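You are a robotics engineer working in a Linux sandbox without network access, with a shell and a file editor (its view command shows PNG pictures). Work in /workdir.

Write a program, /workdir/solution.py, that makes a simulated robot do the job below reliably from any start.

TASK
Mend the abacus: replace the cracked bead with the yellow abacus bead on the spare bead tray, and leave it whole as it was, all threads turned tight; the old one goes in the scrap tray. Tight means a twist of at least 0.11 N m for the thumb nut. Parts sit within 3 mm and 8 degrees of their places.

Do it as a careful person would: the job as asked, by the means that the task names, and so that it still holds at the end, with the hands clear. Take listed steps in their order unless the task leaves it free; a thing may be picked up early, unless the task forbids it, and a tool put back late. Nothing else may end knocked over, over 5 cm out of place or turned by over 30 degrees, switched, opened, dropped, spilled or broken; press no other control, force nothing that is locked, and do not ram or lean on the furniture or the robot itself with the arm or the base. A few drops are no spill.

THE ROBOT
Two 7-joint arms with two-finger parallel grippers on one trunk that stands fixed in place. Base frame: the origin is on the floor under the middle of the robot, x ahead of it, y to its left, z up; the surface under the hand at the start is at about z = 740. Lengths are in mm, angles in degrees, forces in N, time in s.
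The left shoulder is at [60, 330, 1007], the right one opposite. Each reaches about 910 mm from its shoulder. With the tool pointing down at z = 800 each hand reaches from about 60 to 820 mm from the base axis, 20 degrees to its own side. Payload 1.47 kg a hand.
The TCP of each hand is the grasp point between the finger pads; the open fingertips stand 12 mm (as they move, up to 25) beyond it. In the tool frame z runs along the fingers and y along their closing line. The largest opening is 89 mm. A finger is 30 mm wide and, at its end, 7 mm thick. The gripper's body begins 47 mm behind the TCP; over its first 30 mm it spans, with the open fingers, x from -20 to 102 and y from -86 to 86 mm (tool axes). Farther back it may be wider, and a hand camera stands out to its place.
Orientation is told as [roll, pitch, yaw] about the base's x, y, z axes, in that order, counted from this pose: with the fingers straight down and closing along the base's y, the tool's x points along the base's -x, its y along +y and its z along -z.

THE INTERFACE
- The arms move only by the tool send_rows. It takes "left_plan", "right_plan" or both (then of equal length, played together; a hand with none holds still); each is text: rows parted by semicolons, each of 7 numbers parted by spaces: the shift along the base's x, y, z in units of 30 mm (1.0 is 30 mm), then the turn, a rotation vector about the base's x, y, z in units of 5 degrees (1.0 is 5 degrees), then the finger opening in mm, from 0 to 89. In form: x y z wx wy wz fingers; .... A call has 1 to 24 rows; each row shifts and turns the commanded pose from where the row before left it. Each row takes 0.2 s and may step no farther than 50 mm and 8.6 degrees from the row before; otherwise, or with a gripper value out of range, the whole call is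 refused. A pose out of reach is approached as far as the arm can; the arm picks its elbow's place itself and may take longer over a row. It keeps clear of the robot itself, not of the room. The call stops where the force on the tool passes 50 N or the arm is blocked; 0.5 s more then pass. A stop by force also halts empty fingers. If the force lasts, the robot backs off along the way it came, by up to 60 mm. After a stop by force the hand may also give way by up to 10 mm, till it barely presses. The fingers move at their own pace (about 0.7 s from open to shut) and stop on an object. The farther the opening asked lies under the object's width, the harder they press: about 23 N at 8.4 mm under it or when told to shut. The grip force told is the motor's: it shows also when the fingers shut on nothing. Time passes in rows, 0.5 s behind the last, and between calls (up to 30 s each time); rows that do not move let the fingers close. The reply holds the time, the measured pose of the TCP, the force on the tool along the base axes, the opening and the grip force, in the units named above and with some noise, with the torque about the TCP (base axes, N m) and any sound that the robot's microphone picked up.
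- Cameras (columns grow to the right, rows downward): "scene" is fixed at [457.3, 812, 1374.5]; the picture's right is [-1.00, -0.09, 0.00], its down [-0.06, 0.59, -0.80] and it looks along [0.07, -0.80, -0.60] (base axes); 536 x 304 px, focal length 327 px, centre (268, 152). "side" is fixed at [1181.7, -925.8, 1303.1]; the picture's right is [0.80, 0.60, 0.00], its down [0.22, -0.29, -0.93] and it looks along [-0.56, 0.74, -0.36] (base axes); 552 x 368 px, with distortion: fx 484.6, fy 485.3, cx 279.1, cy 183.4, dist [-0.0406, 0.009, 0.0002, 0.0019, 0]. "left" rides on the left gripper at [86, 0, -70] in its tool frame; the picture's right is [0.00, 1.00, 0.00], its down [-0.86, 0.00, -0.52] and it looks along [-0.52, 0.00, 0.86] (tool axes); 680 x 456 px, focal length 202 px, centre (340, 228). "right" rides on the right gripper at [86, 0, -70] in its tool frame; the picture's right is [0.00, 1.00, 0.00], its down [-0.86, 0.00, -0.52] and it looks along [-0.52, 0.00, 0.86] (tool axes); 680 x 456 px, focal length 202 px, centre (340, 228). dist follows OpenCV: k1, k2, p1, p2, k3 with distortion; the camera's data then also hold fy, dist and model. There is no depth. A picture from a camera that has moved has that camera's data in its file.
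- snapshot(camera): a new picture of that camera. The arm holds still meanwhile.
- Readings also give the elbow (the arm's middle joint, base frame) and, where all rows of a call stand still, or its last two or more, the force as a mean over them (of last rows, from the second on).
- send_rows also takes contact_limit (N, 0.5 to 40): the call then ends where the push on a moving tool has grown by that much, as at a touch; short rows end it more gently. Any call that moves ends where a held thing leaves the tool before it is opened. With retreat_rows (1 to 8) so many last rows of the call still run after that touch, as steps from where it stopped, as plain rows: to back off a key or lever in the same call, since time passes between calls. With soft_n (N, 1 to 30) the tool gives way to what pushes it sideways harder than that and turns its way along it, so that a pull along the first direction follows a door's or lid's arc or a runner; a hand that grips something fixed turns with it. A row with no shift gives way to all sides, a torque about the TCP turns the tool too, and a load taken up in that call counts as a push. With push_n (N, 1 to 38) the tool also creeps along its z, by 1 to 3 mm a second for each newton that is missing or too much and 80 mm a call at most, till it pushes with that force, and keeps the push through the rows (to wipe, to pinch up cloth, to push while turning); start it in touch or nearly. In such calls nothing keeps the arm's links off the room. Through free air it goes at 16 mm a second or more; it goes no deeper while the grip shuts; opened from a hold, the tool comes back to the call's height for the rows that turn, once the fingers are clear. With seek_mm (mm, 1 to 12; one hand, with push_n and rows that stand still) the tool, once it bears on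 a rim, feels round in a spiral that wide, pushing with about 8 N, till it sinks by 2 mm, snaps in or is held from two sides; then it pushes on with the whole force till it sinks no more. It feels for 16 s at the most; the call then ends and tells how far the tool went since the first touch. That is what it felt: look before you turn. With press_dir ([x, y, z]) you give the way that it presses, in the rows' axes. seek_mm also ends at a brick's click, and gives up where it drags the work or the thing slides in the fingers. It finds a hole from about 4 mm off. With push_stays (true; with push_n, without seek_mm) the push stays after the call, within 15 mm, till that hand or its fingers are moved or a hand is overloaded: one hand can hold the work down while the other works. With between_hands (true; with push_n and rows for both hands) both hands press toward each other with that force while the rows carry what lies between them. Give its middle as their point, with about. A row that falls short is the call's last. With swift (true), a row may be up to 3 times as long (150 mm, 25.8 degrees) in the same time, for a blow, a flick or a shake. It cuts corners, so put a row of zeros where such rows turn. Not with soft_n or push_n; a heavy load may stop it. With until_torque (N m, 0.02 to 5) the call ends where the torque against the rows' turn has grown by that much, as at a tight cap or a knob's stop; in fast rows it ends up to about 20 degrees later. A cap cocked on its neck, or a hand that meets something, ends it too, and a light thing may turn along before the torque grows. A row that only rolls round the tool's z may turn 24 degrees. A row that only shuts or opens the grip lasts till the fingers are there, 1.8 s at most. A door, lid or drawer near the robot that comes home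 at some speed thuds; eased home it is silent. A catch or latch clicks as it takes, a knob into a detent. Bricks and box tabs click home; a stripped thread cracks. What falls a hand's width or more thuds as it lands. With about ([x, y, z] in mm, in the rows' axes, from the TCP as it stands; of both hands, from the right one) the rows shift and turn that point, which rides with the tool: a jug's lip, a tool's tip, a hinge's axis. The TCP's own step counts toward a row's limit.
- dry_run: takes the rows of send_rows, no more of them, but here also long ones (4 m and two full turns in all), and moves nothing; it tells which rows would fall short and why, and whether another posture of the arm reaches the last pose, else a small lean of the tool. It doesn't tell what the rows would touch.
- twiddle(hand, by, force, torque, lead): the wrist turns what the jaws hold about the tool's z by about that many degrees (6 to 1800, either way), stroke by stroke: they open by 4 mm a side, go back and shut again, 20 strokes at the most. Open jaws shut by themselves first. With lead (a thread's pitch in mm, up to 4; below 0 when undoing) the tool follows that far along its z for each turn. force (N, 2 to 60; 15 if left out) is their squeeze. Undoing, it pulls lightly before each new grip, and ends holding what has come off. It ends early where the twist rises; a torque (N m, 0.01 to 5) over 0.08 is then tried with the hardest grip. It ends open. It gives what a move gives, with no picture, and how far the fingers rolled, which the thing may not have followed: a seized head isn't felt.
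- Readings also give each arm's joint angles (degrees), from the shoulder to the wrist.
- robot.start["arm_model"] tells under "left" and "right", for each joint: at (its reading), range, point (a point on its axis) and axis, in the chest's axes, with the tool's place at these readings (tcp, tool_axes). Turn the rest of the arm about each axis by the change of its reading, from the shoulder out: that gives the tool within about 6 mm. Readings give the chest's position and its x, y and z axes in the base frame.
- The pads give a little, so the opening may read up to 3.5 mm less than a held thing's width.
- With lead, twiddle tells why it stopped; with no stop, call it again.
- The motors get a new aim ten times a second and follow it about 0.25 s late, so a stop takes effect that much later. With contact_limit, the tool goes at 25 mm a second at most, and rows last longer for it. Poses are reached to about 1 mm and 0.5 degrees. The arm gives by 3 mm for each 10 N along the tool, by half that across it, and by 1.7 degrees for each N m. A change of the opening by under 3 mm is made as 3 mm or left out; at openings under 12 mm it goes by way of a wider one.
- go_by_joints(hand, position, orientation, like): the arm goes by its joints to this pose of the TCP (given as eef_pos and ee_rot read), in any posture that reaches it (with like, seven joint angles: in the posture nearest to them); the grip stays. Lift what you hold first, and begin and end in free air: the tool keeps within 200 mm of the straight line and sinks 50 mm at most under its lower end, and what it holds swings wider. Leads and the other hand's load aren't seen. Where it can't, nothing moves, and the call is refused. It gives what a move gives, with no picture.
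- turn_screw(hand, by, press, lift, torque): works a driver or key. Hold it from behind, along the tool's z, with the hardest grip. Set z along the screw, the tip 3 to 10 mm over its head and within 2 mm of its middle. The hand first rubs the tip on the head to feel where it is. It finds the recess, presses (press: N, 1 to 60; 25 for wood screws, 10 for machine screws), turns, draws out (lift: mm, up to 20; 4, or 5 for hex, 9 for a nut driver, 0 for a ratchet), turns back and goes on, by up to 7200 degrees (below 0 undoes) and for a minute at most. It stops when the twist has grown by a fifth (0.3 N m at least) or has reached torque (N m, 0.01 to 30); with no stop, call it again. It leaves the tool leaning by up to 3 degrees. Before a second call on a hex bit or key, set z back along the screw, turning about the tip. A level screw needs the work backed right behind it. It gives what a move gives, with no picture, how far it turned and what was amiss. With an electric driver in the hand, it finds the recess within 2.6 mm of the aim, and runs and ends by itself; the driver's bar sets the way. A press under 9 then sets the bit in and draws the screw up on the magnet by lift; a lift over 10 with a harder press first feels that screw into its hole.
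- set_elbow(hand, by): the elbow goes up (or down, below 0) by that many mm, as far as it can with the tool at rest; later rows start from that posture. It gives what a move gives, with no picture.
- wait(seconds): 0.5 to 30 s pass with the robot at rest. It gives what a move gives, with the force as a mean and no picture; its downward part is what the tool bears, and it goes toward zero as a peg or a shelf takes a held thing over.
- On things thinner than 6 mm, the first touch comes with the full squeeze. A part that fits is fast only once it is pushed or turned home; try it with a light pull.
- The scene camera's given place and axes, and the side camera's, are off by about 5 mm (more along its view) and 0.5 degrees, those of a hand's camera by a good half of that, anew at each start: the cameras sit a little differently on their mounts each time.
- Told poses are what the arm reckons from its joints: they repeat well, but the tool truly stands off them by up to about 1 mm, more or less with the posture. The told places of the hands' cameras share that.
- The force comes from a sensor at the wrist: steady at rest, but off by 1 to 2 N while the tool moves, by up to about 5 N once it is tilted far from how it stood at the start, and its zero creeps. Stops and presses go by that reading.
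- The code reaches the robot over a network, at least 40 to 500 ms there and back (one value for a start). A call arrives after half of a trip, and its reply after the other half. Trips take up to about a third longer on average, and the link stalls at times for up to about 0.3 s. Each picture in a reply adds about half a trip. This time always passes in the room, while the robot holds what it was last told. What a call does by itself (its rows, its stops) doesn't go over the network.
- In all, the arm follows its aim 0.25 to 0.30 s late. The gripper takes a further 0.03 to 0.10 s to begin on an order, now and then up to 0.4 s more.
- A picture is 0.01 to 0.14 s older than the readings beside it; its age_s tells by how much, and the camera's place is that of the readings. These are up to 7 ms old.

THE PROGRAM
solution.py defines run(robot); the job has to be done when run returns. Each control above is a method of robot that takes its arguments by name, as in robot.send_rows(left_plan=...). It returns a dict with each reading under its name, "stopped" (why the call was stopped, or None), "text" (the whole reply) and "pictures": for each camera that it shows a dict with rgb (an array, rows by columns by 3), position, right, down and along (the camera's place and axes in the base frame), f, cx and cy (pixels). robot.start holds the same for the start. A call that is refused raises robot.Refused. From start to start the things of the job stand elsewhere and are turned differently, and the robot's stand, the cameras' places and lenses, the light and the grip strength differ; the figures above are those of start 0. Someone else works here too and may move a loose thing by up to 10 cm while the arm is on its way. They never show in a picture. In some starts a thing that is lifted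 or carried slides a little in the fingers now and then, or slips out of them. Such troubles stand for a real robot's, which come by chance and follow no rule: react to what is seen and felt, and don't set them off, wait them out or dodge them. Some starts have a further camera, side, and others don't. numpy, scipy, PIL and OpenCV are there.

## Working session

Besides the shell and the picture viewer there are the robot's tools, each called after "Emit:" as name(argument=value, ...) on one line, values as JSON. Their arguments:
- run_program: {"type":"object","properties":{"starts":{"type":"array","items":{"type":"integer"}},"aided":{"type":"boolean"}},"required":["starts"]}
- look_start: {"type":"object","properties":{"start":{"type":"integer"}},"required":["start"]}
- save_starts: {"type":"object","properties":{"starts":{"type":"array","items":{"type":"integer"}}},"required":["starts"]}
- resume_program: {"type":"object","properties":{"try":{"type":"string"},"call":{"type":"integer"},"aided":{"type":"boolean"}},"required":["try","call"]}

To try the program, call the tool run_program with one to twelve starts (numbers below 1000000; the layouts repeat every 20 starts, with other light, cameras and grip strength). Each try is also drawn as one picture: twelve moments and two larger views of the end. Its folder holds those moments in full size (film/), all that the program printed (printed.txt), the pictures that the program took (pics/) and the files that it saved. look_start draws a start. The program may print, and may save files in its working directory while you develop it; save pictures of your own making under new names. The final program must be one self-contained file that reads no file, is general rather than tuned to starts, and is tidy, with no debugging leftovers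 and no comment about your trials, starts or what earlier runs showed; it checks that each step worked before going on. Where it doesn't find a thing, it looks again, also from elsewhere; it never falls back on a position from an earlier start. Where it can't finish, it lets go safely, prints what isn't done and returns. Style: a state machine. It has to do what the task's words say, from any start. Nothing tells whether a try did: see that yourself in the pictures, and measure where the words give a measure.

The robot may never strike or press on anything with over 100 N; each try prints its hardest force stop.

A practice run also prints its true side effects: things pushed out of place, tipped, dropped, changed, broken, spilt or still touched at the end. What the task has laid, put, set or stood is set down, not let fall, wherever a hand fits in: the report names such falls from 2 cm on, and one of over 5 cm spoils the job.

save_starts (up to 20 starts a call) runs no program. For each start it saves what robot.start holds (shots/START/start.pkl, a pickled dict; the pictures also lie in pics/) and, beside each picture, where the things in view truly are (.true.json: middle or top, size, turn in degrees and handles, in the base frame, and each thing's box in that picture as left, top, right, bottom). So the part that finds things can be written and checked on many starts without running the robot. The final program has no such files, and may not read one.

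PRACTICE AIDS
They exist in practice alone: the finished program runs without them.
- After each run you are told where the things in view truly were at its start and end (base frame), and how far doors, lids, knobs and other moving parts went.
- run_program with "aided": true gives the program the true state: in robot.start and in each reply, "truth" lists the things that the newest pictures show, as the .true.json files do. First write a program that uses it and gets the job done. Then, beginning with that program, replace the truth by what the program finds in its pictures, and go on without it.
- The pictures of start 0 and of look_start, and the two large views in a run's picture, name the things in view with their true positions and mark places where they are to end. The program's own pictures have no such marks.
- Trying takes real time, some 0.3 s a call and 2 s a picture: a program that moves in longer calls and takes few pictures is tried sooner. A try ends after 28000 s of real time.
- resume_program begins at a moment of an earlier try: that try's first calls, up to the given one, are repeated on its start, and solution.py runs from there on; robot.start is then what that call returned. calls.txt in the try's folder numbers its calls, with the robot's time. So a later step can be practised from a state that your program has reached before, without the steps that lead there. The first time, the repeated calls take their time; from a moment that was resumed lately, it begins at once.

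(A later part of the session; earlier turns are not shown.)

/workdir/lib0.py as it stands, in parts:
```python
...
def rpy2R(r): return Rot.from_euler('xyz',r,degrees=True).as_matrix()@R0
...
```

View /workdir/v/b.png

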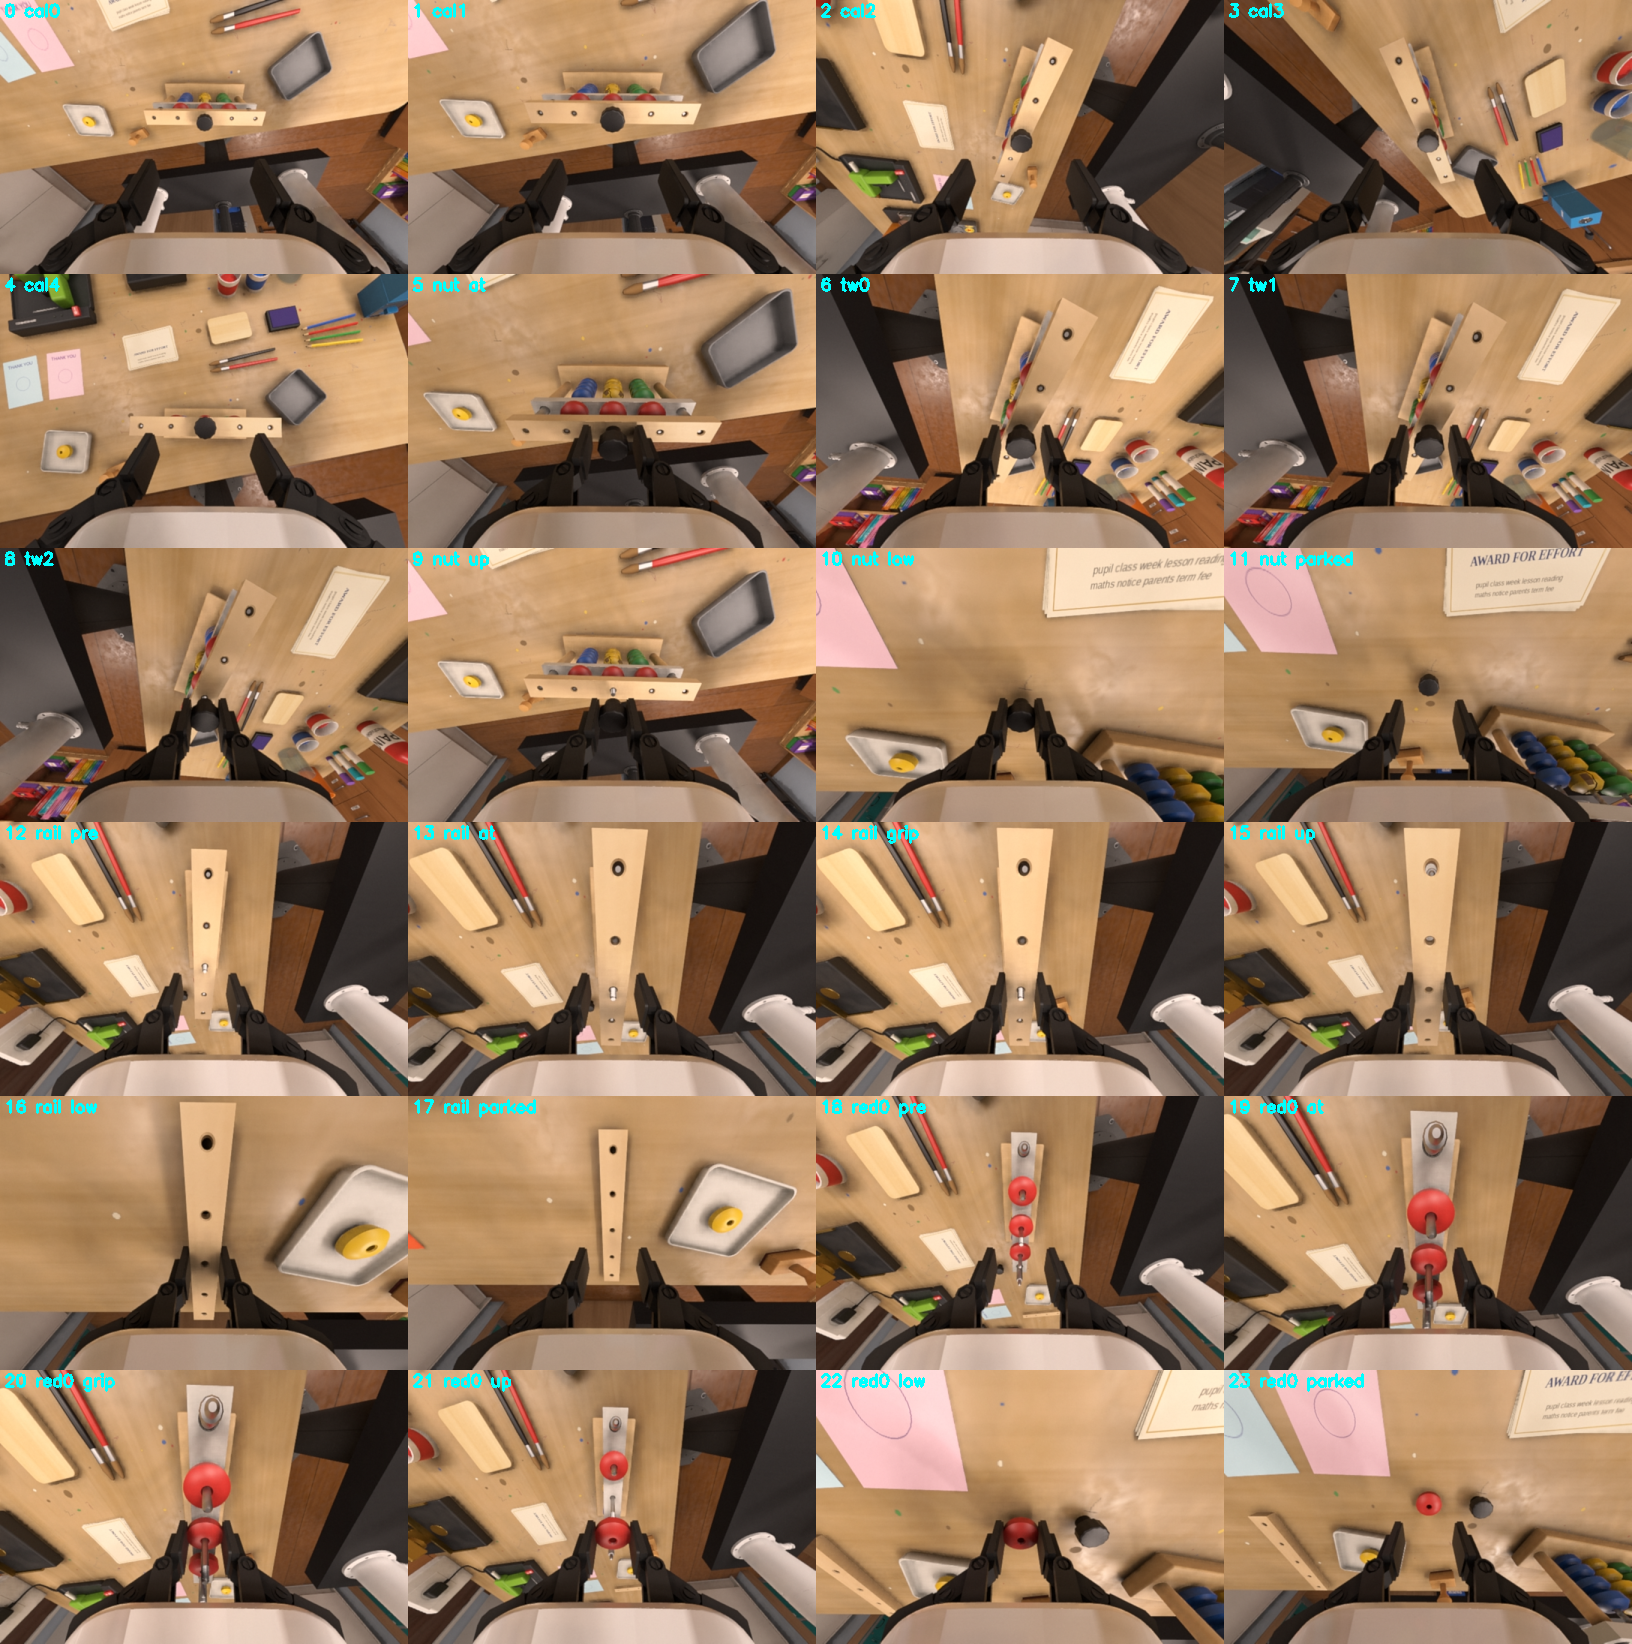

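View /workdir/v/a.png

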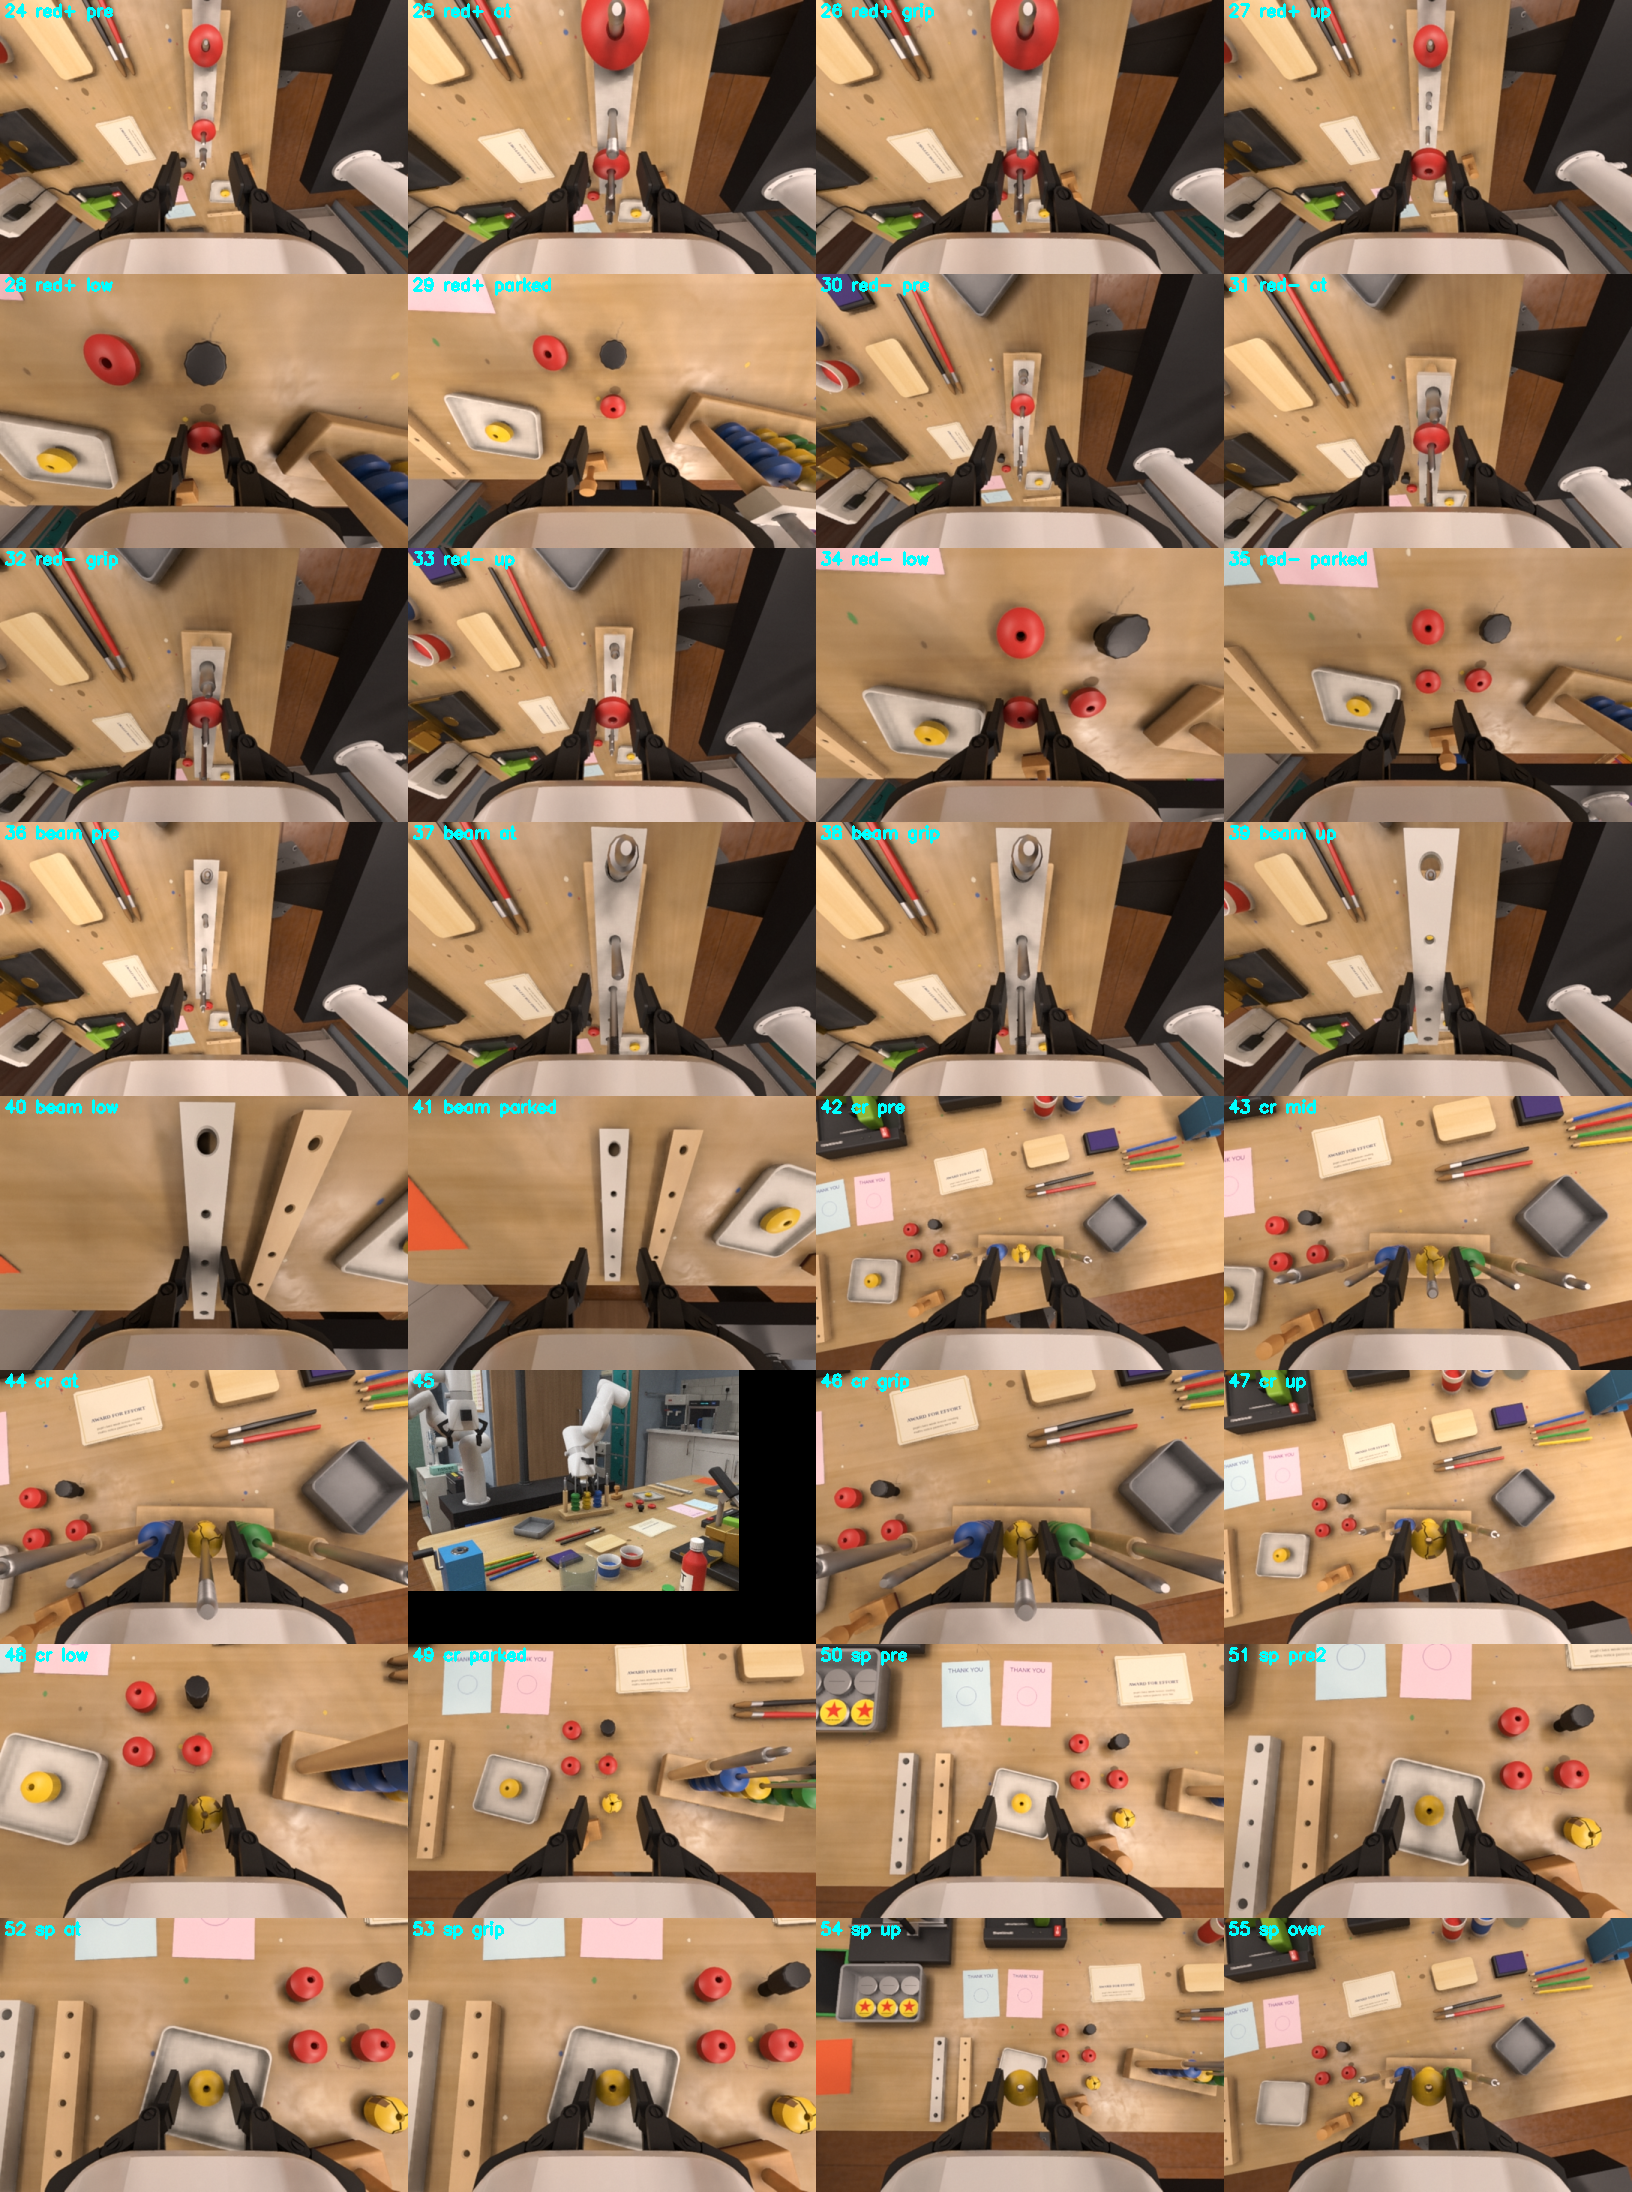

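```bash
cd /workdir && python3 - <<'E'
import pickle,numpy as np
from lib0 import *
for s in range(20):
    d=pickle.load(open(f'shots/{s}/start.pkl','rb'))
    o=[]
    for h in('left','right'):
        p=d['pictures'][h]; R=rpy2R(d[h+'_ee_rot']); 
        o.append((np.round((np.array(p['position'])-d[h+'_eef_pos'])@R,1).tolist(), np.round(np.array(p['along'])@R,2).tolist(), p['f'],p['cx'],p['cy'],p['rgb'].shape[:2],'dist' in p))
    print(s,o[0],o[1][2], d['chest position'],[ (k,d['pictures'][k].get('model')) for k in d['pictures'] if 'dist' in d['pictures'][k]])
print(d.keys()); print({k:v for k,v in p.items() if k!='rgb'}); print(d['arm_model']['left'])
E
python3 ortho.py; ls runs/009_start17 runs/009_start17/pics; cat runs/009_start17/printed.txt | cut -c1-220 | tail -40
```

```text
0 ([86.1, -0.6, -69.1], [-0.52, -0.0, 0.86], 201.7, 340.0, 228.0, (456, 680), False) 201.7 [-0.1, -0.1, 1007.0] [('side', 'radial')]
1 ([86.4, -0.5, -69.5], [-0.52, 0.0, 0.86], 201.7, 340.0, 228.0, (456, 680), False) 201.7 [-0.1, 0.1, 1007.0] [('side', 'radial')]
2 ([86.2, 0.7, -69.3], [-0.52, 0.0, 0.86], 201.7, 340.0, 228.0, (456, 680), False) 201.7 [0.1, -0.0, 1007.2] [('side', 'radial')]
3 ([86.2, 0.7, -69.6], [-0.52, -0.0, 0.86], 201.7, 340.0, 228.0, (456, 680), False) 201.7 [0.1, -0.0, 1007.1] [('side', 'radial')]
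4 ([85.7, -0.3, -69.4], [-0.52, 0.0, 0.86], 201.7, 340.0, 228.0, (456, 680), False) 201.7 [0.1, -0.1, 1007.1] [('side', 'radial')]
5 ([86.3, 0.5, -69.4], [-0.52, -0.0, 0.86], 201.7, 340.0, 228.0, (456, 680), False) 201.7 [-0.2, -0.1, 1007.2] [('side', 'radial')]
6 ([86.4, -0.3, -69.8], [-0.52, -0.0, 0.86], 201.7, 340.0, 228.0, (456, 680), False) 201.7 [0.1, 0.2, 1007.1] [('side', 'radial')]
7 ([85.8, 0.0, -69.3], [-0.52, 0.0, 0.86], 201.7, 340.0, 228.0, (456, 680), False) 201.7 [-0.1, -0.2, 1007.1] [('side', 'radial')]
8 ([86.6, -0.0, -69.3], [-0.52, -0.0, 0.86], 201.7, 340.0, 228.0, (456, 680), False) 201.7 [-0.0, -0.1, 1007.0] [('side', 'radial')]
9 ([85.8, -0.2, -69.4], [-0.52, -0.0, 0.86], 201.7, 340.0, 228.0, (456, 680), False) 201.7 [-0.1, -0.2, 1007.1] [('side', 'radial')]
10 ([86.8, 0.6, -69.3], [-0.52, -0.0, 0.86], 201.7, 340.0, 228.0, (456, 680), False) 201.7 [-0.1, 0.1, 1006.9] [('side', 'radial')]
11 ([85.8, -0.5, -69.4], [-0.52, 0.0, 0.86], 201.7, 340.0, 228.0, (456, 680), False) 201.7 [0.1, -0.1, 1007.0] [('side', 'radial')]
12 ([86.0, 0.3, -69.4], [-0.52, 0.0, 0.86], 201.7, 340.0, 228.0, (456, 680), False) 201.7 [-0.1, 0.1, 1007.0] [('side', 'radial')]
13 ([86.9, 0.5, -69.4], [-0.52, 0.0, 0.86], 201.7, 340.0, 228.0, (456, 680), False) 201.7 [0.0, 0.2, 1007.1] [('side', 'radial')]
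14 ([86.7, -0.4, -69.6], [-0.52, -0.0, 0.86], 201.7, 340.0, 228.0, (456, 680), False) 201.7 [0.0, -0.0, 1006.9] [('side', 'radial')]
15 ([86.5, -0.5, -69.6], [-0.52, -0.0, 0.86], 201.7, 340.0, 228.0, (456, 680), False) 201.7 [0.1, -0.1, 1007.1] [('side', 'radial')]
16 ([87.1, 0.1, -69.1], [-0.52, -0.0, 0.86], 201.7, 340.0, 228.0, (456, 680), False) 201.7 [-0.1, -0.0, 1007.0] [('side', 'radial')]
17 ([86.2, 0.6, -69.5], [-0.52, 0.0, 0.86], 201.7, 340.0, 228.0, (456, 680), False) 201.7 [-0.0, 0.1, 1006.9] [('side', 'radial')]
18 ([86.3, -0.3, -69.3], [-0.52, 0.0, 0.86], 201.7, 340.0, 228.0, (456, 680), False) 201.7 [-0.1, -0.0, 1007.0] [('side', 'radial')]
19 ([86.5, -0.7, -69.5], [-0.52, -0.0, 0.86], 201.7, 340.0, 228.0, (456, 680), False) 201.7 [0.1, 0.1, 1007.0] [('side', 'radial')]
dict_keys(['stopped', 'text', 'clock', 'left_eef_pos', 'left_ee_rot', 'left_contact_force', 'left_wrist_torque', 'left_finger_gap', 'left_finger_force', 'left_joint angles', 'left_elbow', 'right_eef_pos', 'right_ee_rot', 'right_contact_force', 'right_wrist_torque', 'right_finger_gap', 'right_finger_force', 'right_joint angles', 'right_elbow', 'chest position', 'chest axes', 'pictures', 'arm_model'])
{'position': array([ 253.5, -196.5, 1204.7]), 'right': array([8.0e-04, 1.0e+00, 1.4e-03]), 'down': array([ 0.8568, -0.0014,  0.5157]), 'along': array([ 5.157e-01,  7.000e-04, -8.568e-01]), 'f': 201.7, 'cx': 340.0, 'cy': 228.0, 'age_s': 0.034}
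{'at': [82.32, -20.85, -48.63, 115.37, -15.85, 79.2, -141.16], 'range': [[-175.0, 175.0], [-116.0, 118.0], [-175.0, 175.0], [-3.0, 181.0], [-175.0, 175.0], [-95.0, 178.0], [-175.0, 175.0]], 'point': [[60.0, 330.0, 0.0], [60.0, 330.0, 0.0], [46.1, 433.4, 273.8], [89.4, 406.5, 286.2], [376.2, 204.0, 295.1], [376.2, 204.0, 295.1], [435.6, 156.7, 198.0]], 'axis': [[0.0, 0.0, -1.0], [0.991, 0.1336, 0.0], [0.0476, -0.3527, -0.9345], [0.5612, 0.7834, -0.2671], [-0.767, 0.6136, 0.1879], [0.6249, 0.7807, 0.0012], [-0.0003, -0.0013, 1.0]], 'slides': [False, False, False, False, False, False, False], 'tcp': [435.7, 156.9, 48.2], 'tool_axes': [[-1.0, -0.0028, -0.0003], [-0.0028, 1.0, 0.0013], [0.0003, 0.0013, -1.0]]}
runs/009_start17:
calls.txt
film
film.png
pics
printed.txt
shots.pkl
solution.py

runs/009_start17/pics:
000_left.json
000_left.png
000_right.json
000_right.png
000_scene.json
000_scene.png
000_side.json
000_side.png
007_left.json
007_left.png
009_left.json
009_left.png
012_left.json
012_left.png
069_left.json
069_left.png
071_left.json
071_left.png
118_left.json
118_left.png
STOP stopped in row 3 (left hand): the force on the tool changed by as much as was asked; the commanded p
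 pull t 59.4 w8 p [493.9, -49.7, 944.3] hd 108.5 tilt -0.3 F [-1.2, 0.2, -0.9] T [0.04, -0.02, 0.01] gap 27.6 27.9 j [60.7, 22.9, -23.6, 92.8, 9.9, 66.1, 143.3] stop stopped in row 3 (left hand): the force on the tool ch
 back t 64.3 w2 p [494.5, -49.5, 943.8] hd -191.6 tilt -0.3 F [-0.4, 0.5, -0.1] T [-0.06, -0.07, 0.01] gap 38.1 0.0 j [25.1, 22.5, 19.4, 92.7, -8.3, 66.0, -145.1] stop 
undo 1800 t 68.5 w28 p [493.9, -49.7, 944.4] hd 108.7 tilt -0.3 F [-0.2, -0.2, 0.1] T [0.0, 0.0, 0.01] gap 27.6 27.4 j [60.6, 22.8, -23.4, 92.9, 9.7, 66.0, 143.6] stop 
STOP stopped in row 3 (left hand): the force on the tool changed by as much as was asked; the commanded p
 pull t 69.6 w10 p [493.8, -49.6, 944.4] hd 108.5 tilt -0.3 F [-0.8, 0.1, -0.6] T [0.02, -0.04, 0.03] gap 27.6 27.6 j [60.5, 22.8, -23.3, 92.9, 9.7, 66.0, 143.5] stop stopped in row 3 (left hand): the force on the tool c
 back t 74.5 w3 p [493.9, -50.0, 943.4] hd -191.9 tilt -0.3 F [-0.4, 0.1, -0.8] T [0.0, -0.06, 0.01] gap 38.1 0.0 j [25.2, 22.5, 19.5, 92.7, -8.4, 66.0, -145.2] stop 
undo 2100 t 79.4 w38 p [493.1, -49.8, 944.7] hd 108.4 tilt -0.3 F [-0.1, -1.5, -2.4] T [0.03, -0.01, 0.01] gap 27.6 28.1 j [60.5, 22.6, -23.2, 93.1, 9.6, 66.0, 143.5] stop 
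STOP stopped in row 4 (left hand): the force on the tool changed by as much as was asked; the commanded p
 pull t 80.7 w10 p [494.0, -49.0, 944.6] hd 108.5 tilt -0.1 F [0.4, 0.4, -5.5] T [0.0, -0.02, 0.02] gap 27.6 27.8 j [60.4, 22.8, -23.2, 92.8, 9.5, 66.2, 143.5] stop stopped in row 4 (left hand): the force on the tool cha
 back t 87.4 w2 p [494.3, -49.5, 945.3] hd -191.9 tilt -0.2 F [-0.1, -0.1, -0.6] T [0.01, -0.03, 0.01] gap 38.1 0.1 j [24.9, 22.4, 19.6, 92.6, -8.1, 66.2, -145.5] stop 
undo 2399 t 91.7 w29 p [493.9, -49.4, 946.8] hd 108.5 tilt -0.2 F [-0.1, 0.2, -0.2] T [0.03, -0.05, 0.01] gap 27.6 27.6 j [58.6, 22.5, -21.0, 92.6, 8.6, 66.3, 144.1] stop 
 pull t 94.4 w8 p [494.1, -49.8, 963.4] hd 108.6 tilt -0.2 F [-0.2, -0.2, -0.4] T [0.03, -0.05, 0.0] gap 27.6 27.9 j [58.5, 21.9, -21.0, 90.6, 8.2, 68.8, 144.5] stop 
truth [494.0, -49.0, 830.0] -120.0
{'send_rows': [46, 393.4667704105377, 90.9], 'dry_run': [2, 0.6219508647918701, 0.0], 'go_by_joints': [1, 2.201692819595337, 3.4999999999999996], 'snapshot': [4, 2.8286972045898438, 0.0]}
STOP stopped in row 17 (left hand): the force on the tool changed by as much as was asked; the commanded 
set on t 99.3 w9 p [494.3, -49.7, 948.5] hd 108.6 tilt -0.1 F [-0.2, 0.5, -0.2] T [0.0, -0.04, 0.01] gap 27.6 28.2 j [58.4, 22.5, -20.7, 92.2, 8.4, 66.7, 144.3] stop stopped in row 17 (left hand): the force on the tool c
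do -300 t 104.8 w50 p [494.7, -48.7, 945.0] hd -191.8 tilt -0.4 F [-0.4, 2.6, 3.2] T [-0.02, -0.04, 0.03] gap 27.6 27.8 j [20.7, 23.0, 24.7, 92.8, -10.6, 66.2, -143.8] stop 
do -600 t 115.4 w44 p [494.8, -49.1, 942.4] hd -191.6 tilt -0.3 F [-0.1, 2.6, 4.0] T [0.02, 0.02, 0.03] gap 27.6 27.8 j [17.9, 23.7, 28.1, 92.9, -12.1, 66.1, -142.7] stop 
do -901 t 126.9 w55 p [494.9, -49.2, 940.3] hd -191.7 tilt -0.1 F [0.6, 2.7, 3.7] T [0.16, -0.05, 0.03] gap 27.6 27.9 j [14.4, 25.0, 32.7, 92.6, -14.7, 66.7, -141.2] stop 
do -1201 t 136.8 w30 p [496.2, -48.8, 938.0] hd -191.5 tilt -0.3 F [2.3, 2.3, 2.5] T [-0.14, -0.13, 0.03] gap 27.3 28.3 j [12.0, 25.7, 35.6, 92.9, -16.2, 66.3, -140.1] stop 
do -1501 t 147.8 w43 p [495.4, -48.7, 935.7] hd -191.6 tilt -0.1 F [2.1, 2.4, 2.8] T [-0.09, -0.09, 0.03] gap 27.6 27.9 j [10.5, 26.4, 37.5, 93.0, -17.3, 66.5, -139.5] stop 
do -1503 t 154.4 w9 p [494.4, -49.3, 935.2] hd 107.1 tilt -0.1 F [0.5, 0.0, 0.6] T [0.0, -0.02, 0.03] gap 27.6 27.6 j [45.9, 22.0, -5.7, 93.6, 2.3, 64.4, 146.8] stop stopped in row 2 (left hand): the torque grew by the a
tight -1505 t 155.2 w6 p [494.3, -49.3, 935.2] hd 105.1 tilt -0.1 F [0.0, -0.2, 0.2] T [0.03, -0.1, 0.02] gap 27.6 28.1 j [45.6, 21.9, -5.4, 93.6, 2.2, 64.4, 144.8] stop 
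tight -1507 t 156.0 w7 p [494.3, -49.3, 935.2] hd 102.8 tilt -0.1 F [0.1, 0.0, -0.1] T [-0.01, -0.02, 0.04] gap 27.6 28.3 j [45.4, 21.9, -5.0, 93.6, 2.0, 64.4, 142.6] stop 
tight -1509 t 156.8 w7 p [494.3, -49.3, 935.2] hd 101.1 tilt -0.1 F [-0.7, -0.1, -0.3] T [-0.01, -0.12, 0.04] gap 27.6 27.4 j [45.2, 21.9, -4.8, 93.6, 1.9, 64.4, 141.0] stop 
tight -1511 t 157.5 w7 p [494.2, -49.3, 935.2] hd 98.8 tilt -0.1 F [-0.4, -0.1, -0.5] T [-0.03, -0.04, 0.03] gap 27.6 28.3 j [44.9, 21.9, -4.5, 93.6, 1.8, 64.4, 138.7] stop 
tight -1513 t 158.3 w6 p [494.2, -49.3, 935.1] hd 97.0 tilt -0.1 F [0.0, 0.0, -0.2] T [-0.03, 0.01, 0.04] gap 27.6 27.9 j [44.7, 21.9, -4.2, 93.6, 1.7, 64.4, 137.0] stop 
tight -1515 t 159.1 w6 p [494.2, -49.3, 935.1] hd 94.8 tilt -0.1 F [-0.3, -0.1, -0.4] T [0.01, -0.03, 0.03] gap 27.6 28.3 j [44.4, 21.9, -3.9, 93.7, 1.6, 64.4, 134.9] stop 
tight -1517 t 159.9 w6 p [494.1, -49.3, 935.1] hd 93.0 tilt -0.1 F [-0.2, -0.1, -0.3] T [0.05, -0.05, 0.03] gap 27.6 27.7 j [44.2, 21.9, -3.7, 93.7, 1.5, 64.4, 133.1] stop 
tight -1519 t 160.7 w6 p [494.1, -49.3, 935.1] hd 91.0 tilt -0.1 F [-0.4, 0.0, -0.7] T [0.04, -0.06, 0.04] gap 27.6 27.7 j [44.0, 21.8, -3.4, 93.7, 1.4, 64.4, 131.2] stop 
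tight -1521 t 161.5 w6 p [494.1, -49.3, 935.1] hd 89.0 tilt -0.1 F [-0.3, 0.1, -0.4] T [0.01, -0.04, 0.05] gap 27.6 28.2 j [43.7, 21.8, -3.1, 93.7, 1.3, 64.4, 129.3] stop 
tight -1523 t 162.2 w6 p [494.0, -49.3, 935.1] hd 87.0 tilt -0.1 F [-0.2, 0.0, -0.7] T [0.02, -0.03, 0.06] gap 27.6 27.7 j [43.5, 21.8, -2.8, 93.7, 1.2, 64.4, 127.3] stop 
tight -1525 t 163.0 w6 p [494.0, -49.3, 935.1] hd 84.8 tilt -0.1 F [-0.5, 0.1, -0.7] T [-0.01, -0.07, 0.05] gap 27.6 28.0 j [43.2, 21.8, -2.5, 93.7, 1.1, 64.4, 125.2] stop 
tight -1527 t 163.8 w6 p [494.0, -49.3, 935.1] hd 83.1 tilt -0.1 F [-0.4, 0.1, -0.5] T [-0.01, -0.06, 0.05] gap 27.6 27.9 j [43.0, 21.8, -2.3, 93.7, 1.0, 64.4, 123.6] stop 
tight -1529 t 164.6 w7 p [493.9, -49.3, 935.1] hd 81.0 tilt -0.1 F [-0.2, 0.0, -0.4] T [0.01, -0.02, 0.07] gap 27.6 27.8 j [42.8, 21.8, -1.9, 93.7, 0.9, 64.3, 121.6] stop 
tight -1531 t 165.3 w8 p [493.9, -49.3, 935.1] hd 79.0 tilt -0.1 F [-0.6, -0.3, -0.5] T [0.05, -0.07, 0.1] gap 27.6 28.3 j [42.5, 21.8, -1.7, 93.7, 0.8, 64.4, 119.6] stop 
truth [494.0, -48.0, 830.0] -120.0
{'send_rows': [85, 838.195478439331, 163.8], 'dry_run': [2, 0.6219508647918701, 0.0], 'go_by_joints': [1, 2.201692819595337, 3.4999999999999996], 'snapshot': [6, 4.177142381668091, 0.0]}
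wall 1798835396.3692718
```

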